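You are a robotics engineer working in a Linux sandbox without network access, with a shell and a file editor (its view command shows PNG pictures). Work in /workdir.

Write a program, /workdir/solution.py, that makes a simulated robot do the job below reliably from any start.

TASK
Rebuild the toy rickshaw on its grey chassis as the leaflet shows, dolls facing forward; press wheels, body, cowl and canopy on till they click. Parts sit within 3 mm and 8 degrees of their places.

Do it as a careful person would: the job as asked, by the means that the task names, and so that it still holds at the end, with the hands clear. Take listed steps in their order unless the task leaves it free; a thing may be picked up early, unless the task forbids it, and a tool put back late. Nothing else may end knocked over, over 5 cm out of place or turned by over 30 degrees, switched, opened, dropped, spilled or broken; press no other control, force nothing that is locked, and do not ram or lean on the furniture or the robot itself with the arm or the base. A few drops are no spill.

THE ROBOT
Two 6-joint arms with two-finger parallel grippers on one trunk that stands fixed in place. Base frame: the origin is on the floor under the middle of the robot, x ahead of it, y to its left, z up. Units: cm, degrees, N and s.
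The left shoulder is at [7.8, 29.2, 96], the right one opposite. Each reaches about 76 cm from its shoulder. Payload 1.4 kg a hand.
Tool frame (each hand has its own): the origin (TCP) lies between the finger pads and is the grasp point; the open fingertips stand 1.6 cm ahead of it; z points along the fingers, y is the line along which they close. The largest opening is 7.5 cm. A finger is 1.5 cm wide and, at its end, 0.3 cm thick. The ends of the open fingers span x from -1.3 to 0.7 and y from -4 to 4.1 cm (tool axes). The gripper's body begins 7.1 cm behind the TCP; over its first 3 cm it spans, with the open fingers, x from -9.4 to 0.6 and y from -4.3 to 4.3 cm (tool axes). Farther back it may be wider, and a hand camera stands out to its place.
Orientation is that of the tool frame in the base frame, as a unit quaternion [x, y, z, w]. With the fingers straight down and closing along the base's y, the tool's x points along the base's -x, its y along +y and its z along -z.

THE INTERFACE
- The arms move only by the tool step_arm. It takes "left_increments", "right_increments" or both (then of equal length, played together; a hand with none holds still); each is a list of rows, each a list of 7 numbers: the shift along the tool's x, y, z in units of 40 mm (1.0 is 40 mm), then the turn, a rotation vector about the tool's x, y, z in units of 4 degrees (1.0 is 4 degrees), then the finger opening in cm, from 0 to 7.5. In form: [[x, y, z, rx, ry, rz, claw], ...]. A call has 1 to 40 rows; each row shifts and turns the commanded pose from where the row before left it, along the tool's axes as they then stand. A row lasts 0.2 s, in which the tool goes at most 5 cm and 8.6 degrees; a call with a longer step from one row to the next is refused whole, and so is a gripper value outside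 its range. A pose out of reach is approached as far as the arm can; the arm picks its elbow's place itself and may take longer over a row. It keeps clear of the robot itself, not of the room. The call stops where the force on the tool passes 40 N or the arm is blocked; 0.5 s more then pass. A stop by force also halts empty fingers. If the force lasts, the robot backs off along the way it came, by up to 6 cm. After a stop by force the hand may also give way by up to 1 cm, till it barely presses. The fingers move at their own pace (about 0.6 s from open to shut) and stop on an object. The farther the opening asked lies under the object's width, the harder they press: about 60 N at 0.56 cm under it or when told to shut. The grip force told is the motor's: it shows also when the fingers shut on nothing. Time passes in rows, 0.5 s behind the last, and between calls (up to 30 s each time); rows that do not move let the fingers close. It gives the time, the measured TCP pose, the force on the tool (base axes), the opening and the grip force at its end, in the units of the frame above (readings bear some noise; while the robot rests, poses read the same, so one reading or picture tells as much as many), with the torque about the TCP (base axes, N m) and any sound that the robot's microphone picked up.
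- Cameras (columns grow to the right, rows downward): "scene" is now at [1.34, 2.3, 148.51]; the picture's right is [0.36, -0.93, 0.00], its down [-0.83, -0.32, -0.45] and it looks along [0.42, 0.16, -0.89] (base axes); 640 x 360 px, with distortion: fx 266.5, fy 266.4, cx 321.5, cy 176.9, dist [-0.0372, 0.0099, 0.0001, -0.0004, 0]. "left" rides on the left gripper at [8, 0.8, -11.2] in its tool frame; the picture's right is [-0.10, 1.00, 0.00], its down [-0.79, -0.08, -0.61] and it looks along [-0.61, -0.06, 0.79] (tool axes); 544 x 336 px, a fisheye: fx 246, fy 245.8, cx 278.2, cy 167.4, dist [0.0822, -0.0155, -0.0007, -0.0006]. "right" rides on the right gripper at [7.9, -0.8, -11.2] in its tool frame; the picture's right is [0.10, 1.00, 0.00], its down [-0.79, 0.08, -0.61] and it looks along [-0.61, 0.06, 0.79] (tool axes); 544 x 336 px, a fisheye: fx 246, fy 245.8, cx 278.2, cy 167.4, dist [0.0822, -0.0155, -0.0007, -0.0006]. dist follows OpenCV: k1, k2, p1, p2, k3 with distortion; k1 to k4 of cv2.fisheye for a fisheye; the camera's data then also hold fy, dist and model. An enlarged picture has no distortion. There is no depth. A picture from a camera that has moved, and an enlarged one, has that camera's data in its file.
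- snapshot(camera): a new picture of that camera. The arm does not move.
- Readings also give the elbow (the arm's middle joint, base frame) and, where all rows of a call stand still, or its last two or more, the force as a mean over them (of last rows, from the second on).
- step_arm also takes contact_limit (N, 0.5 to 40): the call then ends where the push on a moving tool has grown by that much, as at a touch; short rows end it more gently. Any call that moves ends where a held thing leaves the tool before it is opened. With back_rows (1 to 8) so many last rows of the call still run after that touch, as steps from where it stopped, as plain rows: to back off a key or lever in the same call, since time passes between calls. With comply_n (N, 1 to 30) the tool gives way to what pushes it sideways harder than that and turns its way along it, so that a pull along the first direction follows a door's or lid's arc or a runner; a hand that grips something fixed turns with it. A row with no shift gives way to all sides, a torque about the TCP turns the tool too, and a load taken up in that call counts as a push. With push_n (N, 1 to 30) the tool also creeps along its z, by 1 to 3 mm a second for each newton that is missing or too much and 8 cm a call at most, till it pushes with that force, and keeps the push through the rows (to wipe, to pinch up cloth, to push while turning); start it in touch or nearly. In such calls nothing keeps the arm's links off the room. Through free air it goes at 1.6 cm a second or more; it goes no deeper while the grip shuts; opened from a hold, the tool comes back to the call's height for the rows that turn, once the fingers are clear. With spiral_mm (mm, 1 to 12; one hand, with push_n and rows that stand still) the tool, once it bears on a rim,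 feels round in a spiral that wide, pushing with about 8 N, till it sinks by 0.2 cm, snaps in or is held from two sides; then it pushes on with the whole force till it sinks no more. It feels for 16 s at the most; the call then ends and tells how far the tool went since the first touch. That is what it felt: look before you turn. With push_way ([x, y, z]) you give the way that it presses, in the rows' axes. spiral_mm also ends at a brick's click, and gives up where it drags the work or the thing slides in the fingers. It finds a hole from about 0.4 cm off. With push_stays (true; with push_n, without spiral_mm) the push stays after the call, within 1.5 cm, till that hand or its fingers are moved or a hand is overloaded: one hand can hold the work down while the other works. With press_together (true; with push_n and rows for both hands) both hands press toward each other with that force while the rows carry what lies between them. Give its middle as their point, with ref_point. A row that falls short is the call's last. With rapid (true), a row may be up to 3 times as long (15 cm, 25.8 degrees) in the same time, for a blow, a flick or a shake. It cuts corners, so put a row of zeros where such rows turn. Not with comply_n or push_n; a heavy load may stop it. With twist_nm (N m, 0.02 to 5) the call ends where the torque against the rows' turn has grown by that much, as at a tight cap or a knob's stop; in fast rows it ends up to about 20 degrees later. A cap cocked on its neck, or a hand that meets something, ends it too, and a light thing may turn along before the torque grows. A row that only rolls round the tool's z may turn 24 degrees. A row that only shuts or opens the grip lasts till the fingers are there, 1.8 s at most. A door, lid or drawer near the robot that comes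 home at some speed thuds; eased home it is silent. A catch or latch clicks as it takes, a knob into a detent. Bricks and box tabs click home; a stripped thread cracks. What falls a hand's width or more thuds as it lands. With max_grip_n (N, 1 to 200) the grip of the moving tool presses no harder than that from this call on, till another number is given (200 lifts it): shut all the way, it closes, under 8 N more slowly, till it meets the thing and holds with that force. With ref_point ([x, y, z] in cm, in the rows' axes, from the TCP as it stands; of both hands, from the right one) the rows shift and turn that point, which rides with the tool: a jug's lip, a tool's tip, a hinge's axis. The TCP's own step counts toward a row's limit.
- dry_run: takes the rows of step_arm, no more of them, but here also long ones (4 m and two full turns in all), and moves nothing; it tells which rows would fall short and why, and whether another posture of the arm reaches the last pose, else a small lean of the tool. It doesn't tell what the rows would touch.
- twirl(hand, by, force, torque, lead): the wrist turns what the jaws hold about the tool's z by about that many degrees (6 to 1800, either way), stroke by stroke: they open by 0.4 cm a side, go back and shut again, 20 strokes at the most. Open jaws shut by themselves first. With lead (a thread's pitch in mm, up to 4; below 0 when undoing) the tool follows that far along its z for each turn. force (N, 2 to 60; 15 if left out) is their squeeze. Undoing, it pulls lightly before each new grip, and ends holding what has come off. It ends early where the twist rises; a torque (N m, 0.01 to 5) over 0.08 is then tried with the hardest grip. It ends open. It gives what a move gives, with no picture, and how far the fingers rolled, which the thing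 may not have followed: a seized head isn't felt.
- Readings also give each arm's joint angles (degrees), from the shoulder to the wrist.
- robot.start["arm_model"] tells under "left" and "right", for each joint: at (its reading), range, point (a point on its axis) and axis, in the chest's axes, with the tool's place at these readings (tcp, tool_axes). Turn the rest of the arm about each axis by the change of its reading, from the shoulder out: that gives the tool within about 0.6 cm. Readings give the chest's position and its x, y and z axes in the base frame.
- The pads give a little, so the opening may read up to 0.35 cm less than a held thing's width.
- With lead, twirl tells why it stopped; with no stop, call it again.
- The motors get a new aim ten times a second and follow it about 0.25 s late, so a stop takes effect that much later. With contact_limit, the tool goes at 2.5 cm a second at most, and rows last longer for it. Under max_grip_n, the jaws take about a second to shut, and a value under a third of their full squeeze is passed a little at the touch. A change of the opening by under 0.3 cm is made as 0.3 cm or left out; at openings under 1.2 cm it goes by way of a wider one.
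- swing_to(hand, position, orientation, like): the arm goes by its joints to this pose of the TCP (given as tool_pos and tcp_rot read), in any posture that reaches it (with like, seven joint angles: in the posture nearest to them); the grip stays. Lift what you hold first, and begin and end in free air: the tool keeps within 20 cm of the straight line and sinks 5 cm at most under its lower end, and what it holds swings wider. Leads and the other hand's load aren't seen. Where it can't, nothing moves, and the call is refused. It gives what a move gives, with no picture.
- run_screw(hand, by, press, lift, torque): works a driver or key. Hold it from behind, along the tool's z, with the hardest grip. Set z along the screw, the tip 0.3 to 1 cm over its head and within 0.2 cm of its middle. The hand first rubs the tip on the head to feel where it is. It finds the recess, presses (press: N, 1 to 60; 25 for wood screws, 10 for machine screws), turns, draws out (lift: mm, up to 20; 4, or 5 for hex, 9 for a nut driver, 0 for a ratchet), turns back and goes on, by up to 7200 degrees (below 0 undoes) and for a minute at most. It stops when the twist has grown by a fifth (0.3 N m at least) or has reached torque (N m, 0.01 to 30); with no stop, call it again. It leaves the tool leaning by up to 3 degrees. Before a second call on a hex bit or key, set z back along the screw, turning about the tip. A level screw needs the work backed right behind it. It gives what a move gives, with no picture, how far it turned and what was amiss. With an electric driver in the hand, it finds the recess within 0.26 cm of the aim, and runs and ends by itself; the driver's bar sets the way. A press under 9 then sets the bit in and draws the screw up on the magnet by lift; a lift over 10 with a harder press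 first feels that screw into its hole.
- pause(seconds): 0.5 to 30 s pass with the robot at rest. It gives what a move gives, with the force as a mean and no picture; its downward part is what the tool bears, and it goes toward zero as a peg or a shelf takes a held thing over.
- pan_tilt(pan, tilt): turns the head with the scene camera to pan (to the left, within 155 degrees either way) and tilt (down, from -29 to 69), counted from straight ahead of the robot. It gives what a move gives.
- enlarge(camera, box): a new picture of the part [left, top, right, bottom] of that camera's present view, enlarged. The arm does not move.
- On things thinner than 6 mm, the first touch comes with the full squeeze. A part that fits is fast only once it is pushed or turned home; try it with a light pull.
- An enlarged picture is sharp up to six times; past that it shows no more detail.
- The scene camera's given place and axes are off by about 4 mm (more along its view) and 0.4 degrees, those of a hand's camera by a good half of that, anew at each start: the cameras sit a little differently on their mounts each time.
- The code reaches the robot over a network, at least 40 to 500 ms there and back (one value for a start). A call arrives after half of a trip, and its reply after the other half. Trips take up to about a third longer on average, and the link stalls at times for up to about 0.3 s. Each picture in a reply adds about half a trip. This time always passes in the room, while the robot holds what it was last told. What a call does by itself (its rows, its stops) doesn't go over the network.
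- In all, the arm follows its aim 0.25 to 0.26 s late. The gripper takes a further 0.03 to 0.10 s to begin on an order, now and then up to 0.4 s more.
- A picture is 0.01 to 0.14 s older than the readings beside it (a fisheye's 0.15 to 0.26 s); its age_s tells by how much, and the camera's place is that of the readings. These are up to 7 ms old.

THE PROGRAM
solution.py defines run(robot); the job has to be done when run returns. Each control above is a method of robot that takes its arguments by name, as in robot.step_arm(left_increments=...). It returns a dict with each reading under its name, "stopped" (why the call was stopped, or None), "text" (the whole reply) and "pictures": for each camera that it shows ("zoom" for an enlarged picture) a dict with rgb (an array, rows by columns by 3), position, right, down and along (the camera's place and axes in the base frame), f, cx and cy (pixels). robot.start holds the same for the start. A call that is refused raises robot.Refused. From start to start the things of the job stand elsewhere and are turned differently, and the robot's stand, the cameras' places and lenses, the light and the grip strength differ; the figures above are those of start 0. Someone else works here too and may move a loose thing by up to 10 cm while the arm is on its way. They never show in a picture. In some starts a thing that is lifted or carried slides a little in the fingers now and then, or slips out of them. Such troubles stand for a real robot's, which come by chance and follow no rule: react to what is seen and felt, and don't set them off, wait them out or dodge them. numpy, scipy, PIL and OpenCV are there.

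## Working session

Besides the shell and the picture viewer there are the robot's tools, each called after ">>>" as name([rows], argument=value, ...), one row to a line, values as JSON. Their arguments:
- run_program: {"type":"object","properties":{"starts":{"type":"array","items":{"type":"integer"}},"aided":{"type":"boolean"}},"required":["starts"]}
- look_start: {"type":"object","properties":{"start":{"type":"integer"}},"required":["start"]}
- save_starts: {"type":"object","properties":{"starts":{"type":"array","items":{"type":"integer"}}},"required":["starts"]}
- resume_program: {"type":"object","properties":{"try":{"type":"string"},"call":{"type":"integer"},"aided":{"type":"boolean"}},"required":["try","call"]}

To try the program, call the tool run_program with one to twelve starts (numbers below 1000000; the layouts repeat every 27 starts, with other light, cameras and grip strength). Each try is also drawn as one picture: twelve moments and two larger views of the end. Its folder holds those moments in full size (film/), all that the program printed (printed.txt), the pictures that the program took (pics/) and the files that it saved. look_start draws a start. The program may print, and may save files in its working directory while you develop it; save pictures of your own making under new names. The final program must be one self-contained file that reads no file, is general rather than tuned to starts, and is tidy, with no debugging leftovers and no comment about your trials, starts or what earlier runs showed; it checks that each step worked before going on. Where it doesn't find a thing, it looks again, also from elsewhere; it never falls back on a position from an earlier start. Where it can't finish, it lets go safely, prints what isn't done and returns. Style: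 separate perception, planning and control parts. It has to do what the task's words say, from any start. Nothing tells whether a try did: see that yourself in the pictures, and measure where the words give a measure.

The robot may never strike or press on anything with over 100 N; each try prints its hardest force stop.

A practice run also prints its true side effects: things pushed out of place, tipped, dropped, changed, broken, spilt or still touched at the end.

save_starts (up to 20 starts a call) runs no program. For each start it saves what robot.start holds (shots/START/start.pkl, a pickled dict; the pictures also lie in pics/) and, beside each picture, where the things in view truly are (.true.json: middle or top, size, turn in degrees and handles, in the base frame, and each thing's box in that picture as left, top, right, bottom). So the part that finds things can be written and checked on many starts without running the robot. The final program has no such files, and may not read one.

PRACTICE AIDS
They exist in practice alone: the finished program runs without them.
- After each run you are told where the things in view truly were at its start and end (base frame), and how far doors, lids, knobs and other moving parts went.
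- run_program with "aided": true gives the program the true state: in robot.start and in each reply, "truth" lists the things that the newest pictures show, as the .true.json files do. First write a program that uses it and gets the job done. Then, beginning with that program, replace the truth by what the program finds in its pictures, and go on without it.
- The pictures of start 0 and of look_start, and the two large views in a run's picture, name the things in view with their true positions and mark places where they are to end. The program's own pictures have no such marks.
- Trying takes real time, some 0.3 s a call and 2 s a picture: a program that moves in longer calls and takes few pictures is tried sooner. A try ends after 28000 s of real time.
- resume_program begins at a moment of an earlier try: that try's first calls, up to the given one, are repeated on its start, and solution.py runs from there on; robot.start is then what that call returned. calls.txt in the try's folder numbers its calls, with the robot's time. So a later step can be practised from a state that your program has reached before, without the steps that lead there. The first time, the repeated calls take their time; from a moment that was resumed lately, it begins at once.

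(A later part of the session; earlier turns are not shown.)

```bash
cd /workdir && cat src/geo.py src/shapes.py src/parts.py
```

```text
import numpy as np
from scipy.spatial.transform import Rotation


def unit(v):
    v = np.asarray(v, float)
    return v / (np.linalg.norm(v, axis=-1, keepdims=True) + 1e-12)


def rot(vector):
    """Rotation matrix of a rotation vector in radians."""
    x, y, z = vector
    angle = (x * x + y * y + z * z) ** 0.5
    if angle < 1e-12:
        return np.eye(3)
    k = np.array([[0, -z, y], [z, 0, -x], [-y, x, 0]]) / angle
    return np.eye(3) + np.sin(angle) * k + (1 - np.cos(angle)) * k @ k


def rotvec(matrix):
    return Rotation.from_matrix(matrix[:3, :3]).as_rotvec()


def pose(position=(0, 0, 0), axes=None):
    t = np.eye(4)
    t[:3, 3] = position
    if axes is not None:
        t[:3, :3] = axes
    return t


def shift(x=0.0, y=0.0, z=0.0):
    return pose((x, y, z))


def turn(axis, degrees):
    if isinstance(axis, str):
        axis = np.eye(3)["xyz".index(axis)]
    return pose(axes=rot(unit(axis) * np.radians(degrees)))


def inv(t):
    return pose(-t[:3, :3].T @ t[:3, 3], t[:3, :3].T)


def apply(t, points):
    return np.asarray(points, float) @ t[:3, :3].T + t[:3, 3]


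def angle_between(a, b):
    """Angle in degrees between the orientations of two poses."""
    return np.degrees(np.arccos(np.clip((np.trace(a[:3, :3].T @ b[:3, :3]) - 1) / 2, -1, 1)))


def blend(a, b, s):
    return pose(a[:3, 3] + s * (b[:3, 3] - a[:3, 3]), a[:3, :3] @ rot(s * rotvec(a[:3, :3].T @ b[:3, :3])))


def heading(t):
    return np.degrees(np.arctan2(t[1, 0], t[0, 0]))


def wrap(degrees, period=360.0):
    return (degrees + period / 2) % period - period / 2


def orthonormal(matrix):
    u, _, v = np.linalg.svd(matrix)
    return u @ v


def adjoint(t):
    x, y, z = t[:3, 3]
    matrix = np.zeros((6, 6))
    matrix[:3, :3] = matrix[3:, 3:] = t[:3, :3]
    matrix[:3, 3:] = np.array([[0, -z, y], [z, 0, -x], [-y, x, 0]]) @ t[:3, :3]
    return matrix


def twist_pose(twist):
    return pose(twist[:3], rot(twist[3:]))


def pose_twist(t):
    return np.r_[t[:3, 3], rotvec(t)]


def spread(cm, degrees):
    """The covariance of a pose with these standard deviations along and about its axes."""
    return np.diag(np.r_[np.broadcast_to(cm, 3), np.radians(np.broadcast_to(degrees, 3))] ** 2)
import numpy as np
from scipy.spatial import ConvexHull
from geo import *

COLOURS = dict(
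    table=(195, 190, 180), paper=(200, 195, 180), grey=(110, 108, 108), black=(32, 32, 32), finger=(38, 38, 38), hole=(10, 10, 10),
    steel=(120, 120, 120), lead=(75, 73, 73), red=(150, 35, 32), brown=(88, 48, 28), orange=(205, 110, 25),
    blue=(42, 65, 135), strap=(165, 155, 130), green=(40, 100, 40), pink=(160, 75, 95), skin=(160, 105, 60),
    hair=(38, 32, 28), yellow=(170, 130, 15), lamp=(150, 145, 125), wood=(140, 105, 60), hub=(105, 105, 105))


class Solid:
    """A convex piece of one colour: the hull of some points, swollen by a rounding radius."""

    def __init__(self, points, colour, radius=0.0, trust=1.0):
        self.points, self.colour, self.radius, self.trust = np.asarray(points, float), colour, radius, trust

    def moved(self, t):
        return Solid(apply(t, self.points), self.colour, self.radius, self.trust)


def box(x, y, z, colour, radius=0.0, trust=1.0):
    spans = [(-s, s) if np.isscalar(s) else sorted(s) for s in (x, y, z)]
    x, y, z = [(low + radius, high - radius) for low, high in spans]
    return Solid([(a, b, c) for a in x for b in y for c in z], colour, radius, trust)


def slab(outline, y, colour, radius=0.0, trust=1.0):
    """An outline in the x-z plane, drawn out along y."""
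    return Solid([(a, b, c) for a, c in outline for b in ((-y, y) if np.isscalar(y) else y)], colour, radius, trust)


def lathe(profile, colour, at=(0, 0, 0), axis="z", sides=20, trust=1.0):
    """A profile of (radius, height) pairs, turned about an axis."""
    angles = np.arange(sides) * 2 * np.pi / sides
    swell = 1 + (1 - np.cos(np.pi / sides)) * 0.6
    points = np.array([(r * swell * np.cos(a), r * swell * np.sin(a), h) for r, h in profile for a in angles])
    order = dict(x=[2, 0, 1], y=[1, 2, 0], z=[0, 1, 2])[axis]
    return Solid(points[:, order] + at, colour, trust=trust)


def mirrored(*solids):
    return [*solids, *(s.moved(np.diag([1.0, -1, 1, 1])) for s in solids)]


class Shape:
    """Solids made ready for sight tests (face planes) and for fitting (points along the edges)."""

    def __init__(self, solids, spacing=0.2):
        self.solids = solids
        planes, starts, rows = [], [], []
        for index, solid in enumerate(solids):
            hull = ConvexHull(solid.points)
            faces = hull.equations[np.unique(hull.equations.round(4), axis=0, return_index=True)[1]]
            starts.append(sum(map(len, planes)))
            planes.append(faces - [0, 0, 0, solid.radius])
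            if solid.trust > 0:
                rows += [(*row, index) for row in self._edge_points(hull, spacing)]
        self.planes, self.starts = np.vstack(planes).astype(np.float32), np.array(starts)
        rows = np.array(rows).reshape(-1, 14)
        self.point, self.tangent, self.face_a, self.face_b = (rows[:, i:i + 3] for i in (0, 3, 6, 9))
        self.length, self.owner = rows[:, 12], rows[:, 13].astype(int)
        self.radius = np.array([s.radius for s in solids])[self.owner]
        self.trust = np.array([s.trust for s in solids])[self.owner]
        self.sharp = (np.sum(self.face_a * self.face_b, 1) < 0.65) & (self.radius < 0.04)
        self.colours = np.array([COLOURS[s.colour] for s in solids], float)
        for out, along in ((self.face_a, self.face_b), (self.face_b, self.face_a)):
            beyond = self._heights(self.point + 0.06 * out - 0.03 * along)
            alike = np.all(self.colours[:, None] == self.colours[self.owner], 2)
            self.sharp &= ~np.any((beyond < 0) & alike, 0)
        corners = np.vstack([s.points + sign * s.radius for s in solids for sign in (-1, 1)])
        self.low, self.high = corners.min(0), corners.max(0)
        self.middle, self.reach = (self.low + self.high) / 2, np.linalg.norm(self.high - self.low) / 2

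    @staticmethod
    def _edge_points(hull, spacing):
        for face, neighbours in enumerate(hull.neighbors):
            for corner, other in enumerate(neighbours):
                a, b = hull.equations[face, :3], hull.equations[other, :3]
                if other < face or a @ b > 0.9999:
                    continue
                start, end = hull.points[np.delete(hull.simplices[face], corner)]
                length = np.linalg.norm(end - start)
                count = max(1, int(round(length / spacing)))
                for s in (np.arange(count) + 0.5) / count:
                    yield (*(start + s * (end - start)), *((end - start) / length), *a, *b, length / count)

    def cast(self, origin, rays):
        """Distance along each unit ray to the first solid that it meets (inf if none), and that solid."""
        depth, solid = np.full(len(rays), np.inf), np.zeros(len(rays), int)
        to_middle = self.middle - origin
        along = rays @ to_middle
        near = np.flatnonzero(to_middle @ to_middle - along ** 2 < self.reach ** 2)
        if len(near):
            height = (self.planes[:, :3] @ origin + self.planes[:, 3]).astype(np.float32)[:, None]
            slope = self.planes[:, :3] @ rays[near].T.astype(np.float32)
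            slope[slope == 0] = 1e-9
            crossing = -height / slope
            enter = np.maximum.reduceat(np.where(slope < 0, crossing, 0), self.starts)
            leave = np.minimum.reduceat(np.where(slope > 0, crossing, np.inf), self.starts)
            enter[(enter >= leave) | (enter <= 0)] = np.inf
            solid[near] = enter.argmin(0)
            depth[near] = enter.min(0)
        return depth, solid

    def _heights(self, points):
        return np.maximum.reduceat(self.planes[:, :3] @ points.T.astype(np.float32) + self.planes[:, 3:], self.starts)

    def clearance(self, points):
        """A lower bound of each point's distance from the shape (below zero inside it)."""
        return self._heights(points).min(0)
import functools
from shapes import *


def peg(x, y, low, top, colour):
    return lathe([(0.3, low), (0.3, top - 0.17), (0.18, top)], colour, (x, y, 0), sides=12)


def stub(x, inner, outer):
    return lathe([(0.28, inner), (0.28, outer - 0.15), (0.18, outer)], "steel", (x, 0, 0.65), "y", 12, 0.3)


CHASSIS = Shape([
    box((0, 12.9), 2.5, (0, 1.2), "grey", 0.03), box((12.9, 15.48), 0.36, (0.15, 1.17), "black"),
    box((-0.24, 0), 2.38, (0.2, 0.8), "black"), box((8.6, 9.2), 0.82, (1.2, 1.83), "grey"),
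    *mirrored(stub(2.9, 2.5, 3.3), stub(14.7, 0.36, 1.2), peg(3.5, 1.3, 1.2, 2, "grey"), peg(12, 1.3, 1.2, 2, "grey"))])

def arch(x, z, inner, outer, y, colour):
    angles = np.radians(np.linspace(25, 155, 7))
    return [slab([(x + r * np.cos(a), z + r * np.sin(a)) for a in pair for r in (inner, outer)], y, colour)
            for pair in zip(angles, angles[1:])]


def ball(radius, height, colour):
    return lathe([(radius * np.cos(a), height + radius * np.sin(a)) for a in np.radians(np.linspace(-75, 88, 12))],
                 colour)


WHEEL = Shape([lathe([(1.55, 0), (1.7, 0.15), (1.7, 0.85), (1.55, 1.0)], "black", sides=32),
               lathe([(1.1, 0.9), (1.1, 1.01)], "hub", sides=24), lathe([(0.4, 1.0), (0.4, 1.1)], "hub", trust=0)])
BODY = Shape([
    box((-3.5, 3.6), 2.54, (0, 0.97), "black"), box((-3.5, -3.11), 2.54, (0.97, 3.2), "black"),
    box((3.21, 3.6), 2.54, (0.97, 2.4), "black"), box((-3.76, -3.5), 2.8, (2.44, 2.74), "black"),
    box(0.15, 0.8, (0.97, 1.45), "black"), box((-3.53, -3.5), 1.04, (1.02, 1.8), "yellow"),
    *mirrored(slab([(-3.5, 0.97), (-3.5, 3.2), (0.88, 3.2), (1.47, 2.0), (1.47, 0.97)], (2.15, 2.54), "black"),
              slab([(1.47, 0.97), (1.47, 1.33), (3.21, 2.4), (3.6, 2.4), (3.6, 0.97)], (2.15, 2.54), "black"),
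              box((-3.5, 0.7), (2.54, 2.8), (2.44, 2.74), "black"), *arch(-0.62, -0.45, 1.95, 2.2, (2.54, 3.75), "black"),
              box((-3.56, -3.5), (1.43, 2.27), (1.13, 2.03), "red"))])
COWL = Shape([
    box((-1.3, 1.085), 2.5, (0, 2.65), "black"), lathe([(0.28, 2.63), (0.28, 2.655)], "hole", (-0.7, 0, 0), sides=12),
    *mirrored(lathe([(0.42, 1.085), (0.34, 1.22), (0.13, 1.28)], "lamp", (0, 2.01, 1.92), "x", 12)),
    slab([(1.085, 1.7), (2.4, 1.75), (2.4, 1.5), (1.085, 1.45)], 1.61, "orange"),
    slab([(2.4, 1.75), (3.4, 1.5), (3.4, 1.25), (2.4, 1.5)], 1.61, "orange"),
    slab([(3.4, 1.5), (4.1, 1.15), (4.0, 0.95), (3.4, 1.25)], 1.61, "orange")])
SEAT = Shape([box((-1.2, 1.17), 1.49, (0, 1.98), "brown", 0.08), box((-1.48, -1.1), 1.49, (0.96, 3.2), "brown", 0.12),
              peg(0, 0, 1.98, 2.76, "brown")])
BENCH = Shape([box((-1.75, 1.15), 2.05, (0, 1.1), "red", 0.12), box((-1.75, -1.05), 2.05, (0.9, 4.0), "red", 0.2),
               peg(0, 0, 1.1, 1.88, "red")])
HANDLEBAR = Shape([lathe([(0.14, -0.8), (0.23, -0.65), (0.23, 0)], "steel", sides=12, trust=0.5),
                   lathe([(0.5, 0), (0.5, 1.2)], "lead"), box(0.35, 1.7, (1.2, 1.9), "lead", 0.1)])
DOLLS = {colour: Shape([lathe([(0.9, 0), (0.9, 1.6), (0.82, 2.1), (0.6, 2.45), (0.3, 2.65)], colour),
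                        ball(0.83, 3.22, "hair")]) for colour in ("green", "pink")}
QUARTER = np.radians(np.linspace(0, 90, 5))


def roof_rib(x, top):
    return [(x, side * y, z) for side in (-1, 1)
            for y, z in [(2.85, 4.4), *zip(2.05 + 0.8 * np.cos(QUARTER), top - 0.8 + 0.8 * np.sin(QUARTER))]]


CANOPY = Shape([
    Solid([*(p for a in QUARTER for p in roof_rib(-5.6 - np.cos(a), 5.25 + 0.5 * np.sin(a))), *roof_rib(5.6, 5.75),
           *roof_rib(6.6, 5.45)], "orange"),
    box((-6.6, -6.4), 2.85, (0, 4.4), "orange"), box((6.0, 6.5), 2.44, (0, 0.6), "orange"),
    box((-2.68, -1.12), 0.4, (5.75, 6.4), "orange"), box((-6.62, -6.6), 1.41, (2.28, 3.76), "black"),
    *mirrored(box((-6.6, -2.4), (2.65, 2.85), (0, 4.4), "orange"), box((6.0, 6.5), (2.04, 2.44), (0, 4.4), "orange"))])
SUITCASE = Shape([box(1.9, 1.28, (0, 1.57), "blue", 0.12), box((1.24, 1.58), 1.31, (0, 1.6), "strap"),
                  box((-1.58, -1.24), 1.31, (0, 1.6), "strap")])
BLOCK = Shape([box(0.9, 0.9, (0, 1.2), "wood")])
LEAFLET = Shape([slab([(-9.65, 0), (9.65, 0), (0, 26.5)], 21, "paper")], 1.0)
TRAY = Shape([box(15.4, 10.9, (0, 0.4), "table", trust=0), *mirrored(box(15.5, (10.6, 11), (0, 1.5), "table")),
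              box((15.1, 15.5), 11, (0, 1.5), "table"), box((-15.5, -15.1), 11, (0, 1.5), "table")], 1.0)

FINGER_SECTIONS = [  # z; then x and the inner and outer y of the front edge; then those of the back edge
    (1.52, 0.5, 0, 0.05, -0.25, 0.05, 0.1), (1.3, 0.65, 0, 0.25, -0.54, 0, 0.27), (0, 0.68, 0, 0.44, -1.7, 0, 0.49),
    (-1.5, 0.66, 0, 0.73, -3.06, 0.08, 0.76), (-3, 0.67, 0.16, 1.34, -4.39, 0.17, 1.41),
    (-4.5, 0.66, 0.21, 1.97, -6.18, 0.32, 1.66), (-6.2, 0.66, 0.43, 2.58, -9.14, 0.3, 1.5)]


@functools.lru_cache(maxsize=64)
def gripper(width):
    """The hand at an opening, in the tool frame."""
    rings = [[(xf, width / 2 + a, z), (xf, width / 2 + b, z), (xb, width / 2 + c, z), (xb, width / 2 + d, z)]
             for z, xf, a, b, xb, c, d in FINGER_SECTIONS]
    pieces = [Solid(a + b, "finger", trust=float(a[0][2] > -2)) for a, b in zip(rings, rings[1:])]
    return Shape([*mirrored(*pieces), box((-9.4, 0.7), 5.5, (-10, -6.2), "finger", trust=0)], 0.3)
```

```bash
cd /workdir && cat src/kin.py src/vision.py
```

```text
import numpy as np
from geo import *

JOINTS = [0, 1, 3, 4, 5, 6]


class Chain:
    """The kinematics of one arm, as its motors read it. Joint angles are in degrees."""

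    def __init__(self, start, side):
        model = start["arm_model"][side]
        chest = pose(start["chest position"], orthonormal(np.array(start["chest axes"]).T))
        self.home = np.array(model["at"])[JOINTS]
        self.limits = np.array(model["range"])[JOINTS]
        self.points = apply(chest, np.array(model["point"])[JOINTS])
        self.axes = unit(np.array(model["axis"])[JOINTS] @ chest[:3, :3].T)
        self.tool = chest @ pose(model["tcp"], orthonormal(np.array(model["tool_axes"]).T))
        self.base = self.points[0]
        self.wrist = self.points[5] + self.axes[5] * (self.axes[5] @ (self.points[4] - self.points[5]))
        self.wrist_in_tool = apply(inv(self.tool), self.wrist)
        self.azimuth = np.arctan2(*(self.wrist - self.base)[1::-1])
        self.outward = np.array([np.cos(self.azimuth), np.sin(self.azimuth), 0.0])
        self.sideways = np.cross([0, 0, 1], self.outward)
        plane = [(p - self.base) @ self.outward + 1j * p[2] for p in (*self.points[1:4], self.wrist)]
        self.shoulder, self.links = plane[0], np.diff(plane)
        self.signs = np.sign([self.axes[0][2], *(-self.axes[1:4] @ self.sideways)])

    def forward(self, q):
        """The tool's pose, and a point on each joint's axis and its direction."""
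        t, points, axes = np.eye(4), np.zeros((6, 3)), np.zeros((6, 3))
        for i, angle in enumerate(np.radians(q - self.home)):
            points[i], axes[i] = t[:3, :3] @ self.points[i] + t[:3, 3], t[:3, :3] @ self.axes[i]
            r = rot(self.axes[i] * angle)
            t = t @ pose(self.points[i] - r @ self.points[i], r)
        return t @ self.tool, points, axes

    def pose(self, q):
        return self.forward(q)[0]

    def inverse(self, target):
        """The elbow-up joint angles that reach a pose, whatever the joints' ranges, or None."""
        wrist = apply(target, self.wrist_in_tool) - [*self.base[:2], 0]
        azimuth = np.arctan2(wrist[1], wrist[0])
        axes = rot((0, 0, self.azimuth - azimuth)) @ target[:3, :3]
        along = axes[:, 2]
        last = (along @ self.outward + 1j * along[2]) / (abs(along @ self.outward + 1j * along[2]) + 1e-9)
        upper, fore, hand = np.abs(self.links)
        span = np.hypot(wrist[0], wrist[1]) + 1j * wrist[2] - last * hand - self.shoulder
        if not abs(upper - fore) + 1 < abs(span) < upper + fore:
            return None
        elbow = span / abs(span) * upper * np.exp(1j * np.arccos((upper ** 2 + abs(span) ** 2 - fore ** 2)
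                                                                 / (2 * upper * abs(span))))
        pitches = np.angle(np.array([elbow, span - elbow, last]) / self.links)
        turns = np.r_[azimuth - self.azimuth, np.diff(np.r_[0, pitches])] * self.signs
        axes = rot(self.sideways * pitches[2]) @ axes
        first = self.tool[:3, 2]
        turns = np.r_[turns, np.arctan2(np.cross(first, axes[:, 2]) @ self.axes[4], first @ axes[:, 2])]
        axes = rot(-self.axes[4] * turns[4]) @ axes
        first = self.tool[:3, 0]
        turns = np.r_[turns, np.arctan2(np.cross(first, axes[:, 0]) @ self.axes[5], first @ axes[:, 0])]
        middle = self.limits.mean(1)
        return middle + wrap(self.home + np.degrees(turns) - middle)

    def leeway(self, q):
        """How many degrees the nearest joint is from its end; a nearly straight elbow counts as an end."""
        bend = np.degrees(np.angle(self.links[0] / self.links[1])) - self.signs[2] * (q[2] - self.home[2])
        return min(np.min(q - self.limits[:, 0]), np.min(self.limits[:, 1] - q), bend - 15)

    def weight_torques(self, q):
        """Roughly what the arm's own weight puts on each joint, in N m."""
        t, points, axes = self.forward(q)
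        places = [points[1], points[1:3].mean(0), points[2:4].mean(0), points[4], points[5], apply(t, (-4, 0, -10))]
        forces = np.outer([0, 14, 10, 4.5, 4, 7.5], [0, 0, -1])
        return np.array([np.cross(places[i:] - points[i], forces[i:]).sum(0) @ axes[i] for i in range(6)]) / 100
import cv2
import numpy as np
from scipy.ndimage import gaussian_filter1d, maximum_filter1d
from geo import *
from shapes import *


def tones(rgb):
    """Lightness and two colour differences, on a scale that shadows change little."""
    r, g, b = np.moveaxis(np.log(np.asarray(rgb, np.float32) + 40), -1, 0)
    return np.stack([(r + g + b) / 3, (r - g) * 0.9, (b - g) * 0.9], -1)


class Picture:
    """A camera picture with its lens; `pose` is the camera's place as the robot reads it."""

    def __init__(self, data):
        self.rgb = data["rgb"]
        self.pose = pose(data["position"], orthonormal(np.array([data["right"], data["down"], data["along"]]).T))
        self.focal = np.array([data["f"], data.get("fy", data["f"])])
        self.centre = np.array([data["cx"], data["cy"]])
        self.fisheye = np.asarray(data["dist"]) if data.get("model") == "fisheye" else None
        self.size = np.array(self.rgb.shape[1::-1])
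        self.tones = tones(cv2.GaussianBlur(self.rgb.astype(np.float32), (0, 0), 0.6))

    def _bend(self, angle):
        return angle * (1 + sum(k * angle ** (2 * i + 2) for i, k in enumerate(self.fisheye)))

    def pixels(self, points):
        """Pixels of points given in the camera's frame."""
        if self.fisheye is None:
            return points[..., :2] / np.maximum(points[..., 2:], 1e-3) * self.focal + self.centre
        out = np.linalg.norm(points[..., :2], axis=-1, keepdims=True) + 1e-9
        angle = np.minimum(np.arctan2(out, points[..., 2:]), 1.7)
        return points[..., :2] / out * self._bend(angle) * self.focal + self.centre

    def rays(self, pixels):
        """Unit rays, in the camera's frame, through pixels."""
        flat = (np.asarray(pixels, float) - self.centre) / self.focal
        if self.fisheye is None:
            return unit(np.concatenate([flat, np.ones_like(flat[..., :1])], -1))
        bent = np.linalg.norm(flat, axis=-1, keepdims=True) + 1e-9
        angles = np.linspace(0, 1.6, 400)
        angle = np.interp(bent, self._bend(angles), angles)
        return np.concatenate([flat / bent * np.sin(angle), np.cos(angle)], -1)

    def inside(self, pixels, margin=2):
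        return np.all((pixels > margin) & (pixels < self.size - 1 - margin), -1)

    def sample(self, pixels, image=None):
        pixels = pixels.astype(np.float32)
        return cv2.remap(self.tones if image is None else image, pixels[..., 0], pixels[..., 1], cv2.INTER_LINEAR,
                         borderMode=cv2.BORDER_REPLICATE)


def first_hits(placed, rays):
    """Depth and colour of what each ray from the camera meets; `placed` holds (shape, pose in the camera)."""
    depth, colour = np.full(len(rays), np.inf), np.tile(np.array(COLOURS["table"], float), (len(rays), 1))
    for shape, t in placed:
        hit, solid = shape.cast(inv(t)[:3, 3], rays @ t[:3, :3])
        nearer = hit < depth
        depth[nearer], colour[nearer] = hit[nearer], shape.colours[solid[nearer]]
    return depth, colour


class Outline:
    """The edges of a shape that a picture should show, and how well the picture shows an edge beside each."""

    def __init__(self, picture, shape, t, others=(), most=420):
        point = apply(t, shape.point)
        ray = unit(point)
        local = ray @ t[:3, :3]
        facing_a, facing_b = -np.sum(shape.face_a * local, 1), -np.sum(shape.face_b * local, 1)
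        rim = facing_a * facing_b < 0
        index = np.flatnonzero(rim | (shape.sharp & (facing_a > 0) & (facing_b > 0)))
        across = np.cross(shape.tangent[index], local[index])
        weight = np.linalg.norm(across, axis=1) * shape.length[index] * shape.trust[index]
        across = unit(across)
        across *= np.where(np.sum(across * (shape.face_a + shape.face_b)[index], 1) < 0, -1, 1)[:, None]
        normal = across @ t[:3, :3].T
        point = point[index] + normal * shape.radius[index, None]
        keep = np.flatnonzero(picture.inside(picture.pixels(point), 4) & (point[:, 2] > 1) & (weight > 0.01))
        if len(keep) > 2 * most:
            weight *= len(keep) / (2 * most)
            keep = keep[np.linspace(0, len(keep) - 1, 2 * most).astype(int)]
        index, point, normal, weight = index[keep], point[keep], normal[keep], weight[keep]
        distance = np.linalg.norm(point, axis=1)
        rays = unit(np.vstack([point + 0.045 * normal, point - 0.045 * normal]))
        depth, colour = first_hits([(shape, t), *others], rays)
        depth = depth.reshape(2, -1) - distance
        contrast = -np.diff(tones(colour).reshape(2, -1, 3), axis=0)[0]
        distinct = np.linalg.norm(contrast, axis=1) > 0.25
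        rim = rim[index]
        seen = (depth[0] > np.where(rim, -0.03, -0.25)) & (depth[1] > -0.45) & (depth[1] < 0.45)
        seen &= distinct | ~rim | (depth[0] > 0.15)
        glancing = rim & shape.sharp[index] & (np.maximum(facing_a, facing_b)[index] < 0.25)
        weight *= np.where(distinct, 1.0, 0.3) * np.where(glancing, 0.4, 1.0)
        self.index, self.weight, self.distinct, self.rim = index[seen], weight[seen], distinct[seen], rim[seen]
        self.point, self.normal, self.contrast = point[seen], normal[seen], contrast[seen]
        self.local_point, self.local_normal = apply(inv(t), self.point), self.normal @ t[:3, :3]
        self.picture = picture
        self.pixel = picture.pixels(self.point)
        tangent = unit(picture.pixels(self.point + 0.01 * np.cross(self.normal, unit(self.point))) - self.pixel)
        outward = (picture.pixels(self.point + 0.01 * self.normal) - self.pixel) / 0.01
        outward -= tangent * np.sum(outward * tangent, 1, keepdims=True)
        self.scale = np.linalg.norm(outward, axis=1)
        self.tangent, self.outward = tangent, unit(outward)

    def __len__(self):
        return len(self.index)

    def search(self, span):
        """Rates each step, up to `span` pixels to both sides of each point, as a place for its edge."""
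        self.span = span = int(np.ceil(span)) + 3
        steps = np.arange(-span, span + 1)
        line = self.pixel[:, None] + steps[:, None] * self.outward[:, None]
        width = np.clip(0.07 * np.median(self.scale), 1.0, 3.0)
        strips = [self.picture.sample(line + s * width * self.tangent[:, None]) for s in (-1, 0, 1)]
        slope = gaussian_filter1d(sum(strips) / 3, 0.9, axis=1, order=1, mode="nearest")
        plain = np.linalg.norm(slope, axis=2)
        signed = np.einsum("nsc,nc->ns", slope, unit(self.contrast))
        doubt = np.interp(np.linalg.norm(self.contrast, axis=1), [0.25, 0.5, 0.9], [1.0, 0.7, 0.25])
        strength = np.maximum(signed, doubt[:, None] * plain)
        askew = np.linalg.norm(strips[2] - strips[0], axis=2) / (2 * width)
        self.strength = strength
        clear = np.maximum(strength - 0.8 * askew - 0.004, 0)
        full = 0.012 + 0.03 * np.sum(self.contrast ** 2, 1, keepdims=True)
        peak = strength >= maximum_filter1d(strength, 3, axis=1)
        self.rating = np.where(peak & self.picture.inside(line, 1), clear / (clear + full), 0)
        self.rating[:, [0, -1]] = 0
        bend = np.minimum(np.roll(strength, 1, 1) + np.roll(strength, -1, 1) - 2 * strength, -1e-9)
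        self.place = steps + np.clip((np.roll(strength, 1, 1) - np.roll(strength, -1, 1)) / (2 * bend), -0.5, 0.5)
        return self

    def offsets(self, t):
        """How many pixels outward each edge point lies if the shape stands at `t`."""
        moved = apply(t, self.local_point)
        return np.sum((self.picture.pixels(moved) - self.pixel) * self.outward, 1)

    def match(self, offsets, slack):
        """For each point, the way in pixels to its likeliest edge, and that edge's merit."""
        gap = self.place - offsets[:, None]
        merit = self.rating ** 2 * np.exp(-0.5 * (gap / slack) ** 2)
        best = merit.argmax(1)[:, None]
        return np.take_along_axis(gap, best, 1)[:, 0], np.take_along_axis(merit, best, 1)[:, 0]

    def best_shift(self, span, slack):
        """The shift in the picture, within `span` pixels, that brings the most edges into line, and its merit."""
        wide = gaussian_filter1d(self.rating ** 2, slack, axis=1, mode="constant") * slack * 2.5
        grid = np.arange(-np.ceil(span / slack), np.ceil(span / slack) + 1) * slack
        shifts = np.stack(np.meshgrid(grid, grid), -1).reshape(-1, 2)
        shifts = shifts[np.linalg.norm(shifts, axis=1) <= span]
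        columns = np.clip(np.rint(self.outward @ shifts.T).astype(int) + self.span, 0, 2 * self.span)
        merit = self.weight @ np.take_along_axis(np.minimum(wide, 0.8), columns, 1) / self.weight.sum()
        best = np.argmax(merit * (1 - 0.15 * np.sum(shifts ** 2, 1) / span ** 2))
        return shifts[best], merit[best]

    def agreement(self, t=None):
        """The share of the outline that has an edge right on it."""
        gap = self.place - (0 if t is None else self.offsets(t)[:, None])
        slack = np.maximum(1.2, 0.04 * self.scale)[:, None]
        found = np.max(np.minimum(self.rating / 0.45, 1) * (np.abs(gap) < slack), 1)
        return float(self.weight @ found / (self.weight.sum() + 1e-9))


class Fit:
    """The pose in a picture that suits both a shape's edges and a guess with its covariance."""

    def __init__(self, picture, shape, guess, covariance, others=(), finest=0.04):
        self.picture, self.shape, self.guess, self.others = picture, shape, guess, others
        self.pose, self.agreement, self.information = guess, 0.0, np.zeros((6, 6))
        self.stiffness = np.linalg.inv(covariance)
        outline = Outline(picture, shape, guess, others, 200)
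        self.extent = outline.weight.sum()
        if len(outline) < 6:
            return
        slopes = self._slopes(outline)
        doubt = np.sqrt(np.average(np.sum(slopes @ covariance * slopes, 1), weights=outline.weight))
        if doubt > 0.12:
            covariance = self._slide(outline, covariance, min(3.5 * doubt, 4.0))
            doubt = np.sqrt(np.average(np.sum(slopes @ covariance * slopes, 1), weights=outline.weight))
        slack = np.clip(2.0 * doubt, 0.1, 0.5)
        self._settle(slack)
        while slack > finest:
            slack = max(finest, slack * 0.45)
            self._settle(slack)

    @staticmethod
    def _slopes(outline):
        return np.hstack([outline.local_normal, np.cross(outline.local_point, outline.local_normal)])

    def _slide(self, outline, covariance, span):
        """Moves the shape across the view, by up to `span` cm, onto its edges; gives the covariance that is left."""
        scale = np.median(outline.scale)
        step = max(1.0, span * scale / 14, 0.07 * scale)
        pixels, _ = outline.search(span * scale).best_shift(span * scale, step)
        middle = np.average(outline.point, 0, outline.weight)
        way = self.picture.rays(self.picture.pixels(middle) + pixels) * np.linalg.norm(middle) - middle
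        across = np.linalg.svd(middle[None])[2][1:]
        local = across @ self.guess[:3, :3]
        slopes = np.hstack([local, np.cross(apply(inv(self.guess), middle), local)])
        gain = covariance @ slopes.T @ np.linalg.inv(slopes @ covariance @ slopes.T + np.eye(2) * (step / scale) ** 2)
        self.pose = self.guess @ twist_pose(gain @ across @ way)
        return covariance - gain @ slopes @ covariance

    def _settle(self, slack):
        outline = Outline(self.picture, self.shape, self.pose, self.others)
        self.extent = outline.weight.sum()
        if len(outline) < 6:
            self.agreement = 0.0
            return
        scale = np.median(outline.scale)
        outline.search(max(3.0, 2.5 * slack * scale))
        slopes = np.column_stack([self._slopes(outline), outline.rim]) * outline.scale[:, None]
        swelling = 0.0
        for narrowing in (1.0, 0.8, 0.6, 0.5, 0.4):
            reach = max(0.9, narrowing * slack * scale)
            gap, merit = outline.match(outline.offsets(self.pose) + swelling * slopes[:, 6], reach)
            weight = merit * outline.weight / (0.3 + (0.012 * scale) ** 2 + 0.1 * reach ** 2)
            normal, pull = (slopes.T * weight) @ slopes, slopes.T @ (weight * gap)
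            firmness = 1 / (0.012 ** 2 + (0.3 / scale) ** 2)
            normal[6, 6] += firmness
            pull[6] -= firmness * swelling
            self.information = normal[:6, :6] - np.outer(normal[6, :6], normal[6, :6]) / normal[6, 6]
            normal[:6, :6] += self.stiffness
            pull[:6] -= self.stiffness @ pose_twist(inv(self.guess) @ self.pose)
            step = np.linalg.solve(normal, pull)
            self.pose, swelling = self.pose @ twist_pose(step[:6]), swelling + step[6]
        self.agreement = outline.agreement(self.pose)

    @property
    def surprise(self):
        """How many standard deviations the fit lies from the guess."""
        twist = pose_twist(inv(self.guess) @ self.pose)
        return float(np.sqrt(twist @ self.stiffness @ twist))
```

```bash
cd /workdir && cat src/belief.py src/rig.py
```

```text
import numpy as np
from geo import *
from vision import *


class Belief:
    """One Gaussian over the errors of the arms, the cameras and the things: an extended Kalman filter."""

    def __init__(self):
        self.nodes, self.covariance = [], np.zeros((0, 0))

    def enrol(self, node, covariance):
        start, size = len(self.covariance), len(covariance)
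        self.covariance = np.pad(self.covariance, (0, size))
        self.covariance[start:, start:] = covariance
        self.nodes.append(node)
        return slice(start, start + size)

    def slope(self, a, b):
        """How the pose of `b` as seen from `a` (None: the room) changes with the errors, in the axes of `b`."""
        return b.slope() if a is None else b.slope() - adjoint(inv(b.pose) @ a.pose) @ a.slope()

    def doubt(self, a, b):
        slope = self.slope(a, b)
        return slope @ self.covariance @ slope.T

    def _correct(self, a, b, at, target, noise, information):
        """Moves frame `at` on `b` toward `target` in `a`, as far as the covariances and `noise` let it."""
        total = np.zeros(len(self.covariance))
        for _ in range(3):
            slope = adjoint(inv(at)) @ self.slope(a, b)
            shared = self.covariance @ slope.T
            prior = slope @ shared + noise
            miss = pose_twist(inv(b.pose @ at) @ (target if a is None else a.pose @ target))
            step = shared @ np.linalg.solve(prior, miss + slope @ total) - total
            for node in self.nodes:
                node.nudge(step[node.span])
            total += step
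        weight = np.linalg.inv(prior) if information is None else np.linalg.solve(np.eye(6) + information @ prior,
                                                                                  information)
        self.covariance -= shared @ weight @ shared.T
        self.covariance = (self.covariance + self.covariance.T) / 2

    def tell(self, a, b, expected, cm, degrees, at=np.eye(4)):
        """Takes in that frame `at` on `b` lies at `expected` in `a`, within these spreads."""
        self._correct(a, b, at, expected, spread(cm, degrees), None)

    def fit(self, picture, camera, thing, scenery, guess=None, **options):
        view = inv(camera.pose)
        others = [(other.shape, view @ other.pose) for other in scenery if other is not thing]
        guess = view @ (thing.pose if guess is None else guess)
        return Fit(picture, thing.shape, guess, self.doubt(camera, thing) + FIT_NOISE, others, **options)

    def absorb(self, camera, thing, fit):
        self._correct(camera, thing, np.eye(4), fit.pose, FIT_NOISE, fit.information)


FIT_NOISE = spread(0.012, 0.2)


class Frame:
    """A pose that is fixed to a parent (None: the room) and known only within some spread."""

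    def __init__(self, belief, parent, local, cm, degrees):
        self.belief, self.parent, self.local = belief, parent, local
        self.span = belief.enrol(self, spread(cm, degrees))

    @property
    def pose(self):
        return self.local if self.parent is None else self.parent.pose @ self.local

    def slope(self):
        slope = np.zeros((6, len(self.belief.covariance)))
        if self.parent is not None:
            slope = adjoint(inv(self.local)) @ self.parent.slope()
        slope[:, self.span] += np.eye(6)
        return slope

    def nudge(self, step):
        self.local = self.local @ twist_pose(step)

    def attach(self, parent):
        """From now on it moves with `parent`."""
        change = np.eye(len(self.belief.covariance))
        change[self.span] = self.belief.slope(parent, self)
        self.belief.covariance = change @ self.belief.covariance @ change.T
        self.parent, self.local = parent, self.pose if parent is None else inv(parent.pose) @ self.pose

    def loosen(self, cm, degrees, at=np.eye(4)):
        """It may have moved by so much along and about the axes of its frame `at`."""
        self.belief.covariance[self.span, self.span] += adjoint(at) @ spread(cm, degrees) @ adjoint(at).T

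    def place(self, parent, local, cm, degrees, at=np.eye(4)):
        """Forgets what was known and starts from a new guess."""
        self.belief.covariance[self.span] = self.belief.covariance[:, self.span] = 0
        self.parent, self.local = parent, local
        self.loosen(cm, degrees, at)


class Wrist:
    """The true pose of a tool. It differs from the read one by each joint's offset, its give under the arm's weight
    and its play, and by a wobble. Play and wobble are forgotten as the arm moves on."""

    OFFSET, GIVE, PLAY = [1.5, 1.5, 1.5, 2, 2, 3], [0, 0.1, 0.1, 0.4, 0.4, 0.4], [0.09, 0.04, 0.04, 0.08, 0.13, 0.13]
    VARIANCE = np.r_[np.radians([*OFFSET, *GIVE, *PLAY]) ** 2, np.diag(spread(0.08, 0.3))]

    def __init__(self, belief, chain, read, joints):
        self.belief, self.chain, self.read, self.joints = belief, chain, read, joints
        self.errors = np.zeros(24)
        self.span = belief.enrol(self, np.diag(self.VARIANCE))
        self.nudge(0)

    def offsets(self, joints):
        return np.degrees(self.errors[:6] + self.errors[6:12] * self.chain.weight_torques(joints))

    def nudge(self, step):
        self.errors = self.errors + step
        self.true_joints = self.joints + self.offsets(self.joints) + np.degrees(self.errors[12:18])
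        error = inv(self.chain.pose(self.joints)) @ self.chain.pose(self.true_joints)
        self.pose = self.read @ error @ twist_pose(self.errors[18:])

    def slope(self):
        tool, points, axes = self.chain.forward(self.true_joints)
        turns = np.hstack([np.cross(axes, tool[:3, 3] - points) @ tool[:3, :3], axes @ tool[:3, :3]]).T
        slope = np.zeros((6, len(self.belief.covariance)))
        slope[:, self.span] = np.hstack([turns, turns * self.chain.weight_torques(self.joints), turns, np.eye(6)])
        return slope

    def _kept(self, read, joints):
        """The shares of the errors that are left after a move to these readings."""
        way = np.linalg.norm(read[:3, 3] - self.read[:3, 3]) / 30 + angle_between(read, self.read) / 60
        stirred = min(0.3, 10 * way)
        return np.r_[np.ones(12), np.exp(-np.abs(joints - self.joints) / 0.25 - stirred), np.full(6, np.exp(-way - 0.002))]

    def as_read(self, goal):
        """What the motors will read when the tool truly stands at `goal`."""
        joints = self.chain.inverse(goal)
        joints = self.joints if joints is None else joints - self.offsets(joints)
        left = self.errors * self._kept(goal @ inv(self.pose) @ self.read, joints)
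        error = inv(self.chain.pose(joints)) @ self.chain.pose(joints + self.offsets(joints) + np.degrees(left[12:18]))
        return goal @ inv(error @ twist_pose(left[18:]))

    def moved_to(self, read, joints):
        kept = self._kept(read, joints)
        self.read, self.joints = read, joints
        self.forget(kept)

    def forget(self, kept):
        covariance = self.belief.covariance
        covariance[self.span] *= kept[:, None]
        covariance[:, self.span] *= kept
        covariance[self.span, self.span] += np.diag((1 - kept ** 2) * self.VARIANCE)
        self.nudge(self.errors * (kept - 1))

    def loosen(self, cm, degrees):
        """A load may have bent the arm by so much more than its motors tell."""
        wobble = slice(self.span.stop - 6, self.span.stop)
        self.belief.covariance[wobble, wobble] += spread(cm, degrees)
import numpy as np
from geo import *
from kin import *
from belief import *
from parts import *


class Trouble(Exception):
    """A step did not go as it should."""


class Thing(Frame):
    """Something on the table or in a hand, with its shape."""

    def __init__(self, belief, name, shape):
        super().__init__(belief, None, np.eye(4), 0, 0)
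        self.name, self.shape, self.found = name, shape, False

    @property
    def middle(self):
        return apply(self.pose, self.shape.middle)


class Hand:
    """One arm with its gripper and camera. Poses given to it are true poses, as far as the belief knows them."""

    def __init__(self, rig, side):
        self.rig, self.side, start = rig, side, rig.reply
        self.chain = Chain(start, side)
        self.tool = Wrist(rig.belief, self.chain, *self.reading())
        self.camera = Frame(rig.belief, self.tool, inv(self.tool.read) @ Picture(start["pictures"][side]).pose, 0.25, 0.3)
        self.lens = Picture(start["pictures"][side])
        self.claw, self.load = min(7.5, self.width), None
        self.tool.shape = gripper(round(self.width, 2))

    def reading(self):
        reply = self.rig.reply
        read = pose(reply[self.side + "_tool_pos"], Rotation.from_quat(reply[self.side + "_tcp_rot"]).as_matrix())
        return read, np.array(reply[self.side + "_joint angles"])[JOINTS]

    @property
    def width(self):
        return self.rig.reply[self.side + "_width"]

    @property
    def force(self):
        return np.array(self.rig.reply.get(self.side + "_mean force", self.rig.reply[self.side + "_contact_force"]))

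    @property
    def joints(self):
        """The true joint angles."""
        return self.tool.true_joints

    def solve(self, goal):
        """The true joint angles of a pose and how far the motors are from their ends there, or None and -90."""
        joints = self.chain.inverse(goal)
        return (None, -90.0) if joints is None else (joints, self.chain.leeway(joints - self.tool.offsets(joints)))

    def rows(self, poses, cm=4.0, degrees=8.0, still=0):
        """Rows that lead through poses at no more than so much a row."""
        way = [self.tool.read, *map(self.tool.as_read, poses)]
        marks = np.cumsum([0] + [max(np.linalg.norm(b[:3, 3] - a[:3, 3]) / cm, angle_between(a, b) / degrees, 1e-6)
                                 for a, b in zip(way, way[1:])])
        stops = np.interp(np.linspace(0, marks[-1], int(np.ceil(marks[-1])) + 1), marks, np.arange(len(way)))
        way = [blend(way[min(int(s), len(way) - 2)], way[min(int(s), len(way) - 2) + 1], s - min(int(s), len(way) - 2))
               for s in stops]
        return [self.row(inv(a) @ b) for a, b in zip(way, way[1:])] + [self.row(np.eye(4))] * still

    def row(self, step):
        return [*map(float, step[:3, 3] / 4), *map(float, np.degrees(rotvec(step)) / 4), float(self.claw)]

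    def play(self, rows, **options):
        for start in range(0, len(rows), 40):
            reply = self.rig.call("step_arm", **{self.side + "_increments": rows[start:start + 40]}, **options)
            if reply["stopped"]:
                break
        return reply["stopped"]

    def move(self, *poses, cm=4.0, degrees=8.0, still=0, **options):
        return self.play(self.rows(poses, cm, degrees, still), **options)

    def miss(self, goal):
        return np.linalg.norm(goal[:3, 3] - self.tool.pose[:3, 3]) + angle_between(goal, self.tool.pose) / 25

    def settle(self, goal, within=0.06, tries=3):
        """Creeps up to a pose till the readings say that the tool is there."""
        for _ in range(tries):
            if self.miss(goal) > within:
                self.move(goal, cm=1.5, degrees=4)

    def grip(self, width, **options):
        self.claw = width
        self.play([self.row(np.eye(4))], **options)

    def picture(self, point=None, radius=None):
        """The whole view, or an enlarged picture of what lies within `radius` of a point."""
        if point is None:
            return Picture(self.rig.call("snapshot", camera=self.side)["pictures"][self.side])
        local = apply(inv(self.camera.pose), point)
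        half = np.clip(1.05 * self.lens.focal[0] * np.arctan(radius / np.linalg.norm(local)), 45, 167)
        middle = np.clip(self.lens.pixels(local), half, self.lens.size - half)
        box = [int(v) for v in (*(middle - half), *(middle + half))]
        return Picture(self.rig.call("enlarge", camera=self.side, box=box)["pictures"]["zoom"])


class Rig:
    """The robot, and what is believed about it and the things."""

    def __init__(self, robot):
        self.robot, self.reply, self.belief = robot, robot.start, Belief()
        self.left, self.right = self.hands = [Hand(self, side) for side in ("left", "right")]
        self.table = Frame(self.belief, None, shift(40, 0, 74), (0, 0, 1.5), 0)
        self.things = []

    def other(self, hand):
        return self.right if hand is self.left else self.left

    def call(self, control, **arguments):
        reply = getattr(self.robot, control)(**arguments)
        self.reply = {**self.reply, **reply}
        for hand in self.hands:
            hand.tool.moved_to(*hand.reading())
            hand.tool.shape = gripper(round(hand.width, 2))
        return reply

    @property
    def level(self):
        return self.table.pose[2, 3]

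    @property
    def scenery(self):
        return [*(thing for thing in self.things if thing.found), self.left.tool, self.right.tool]
```

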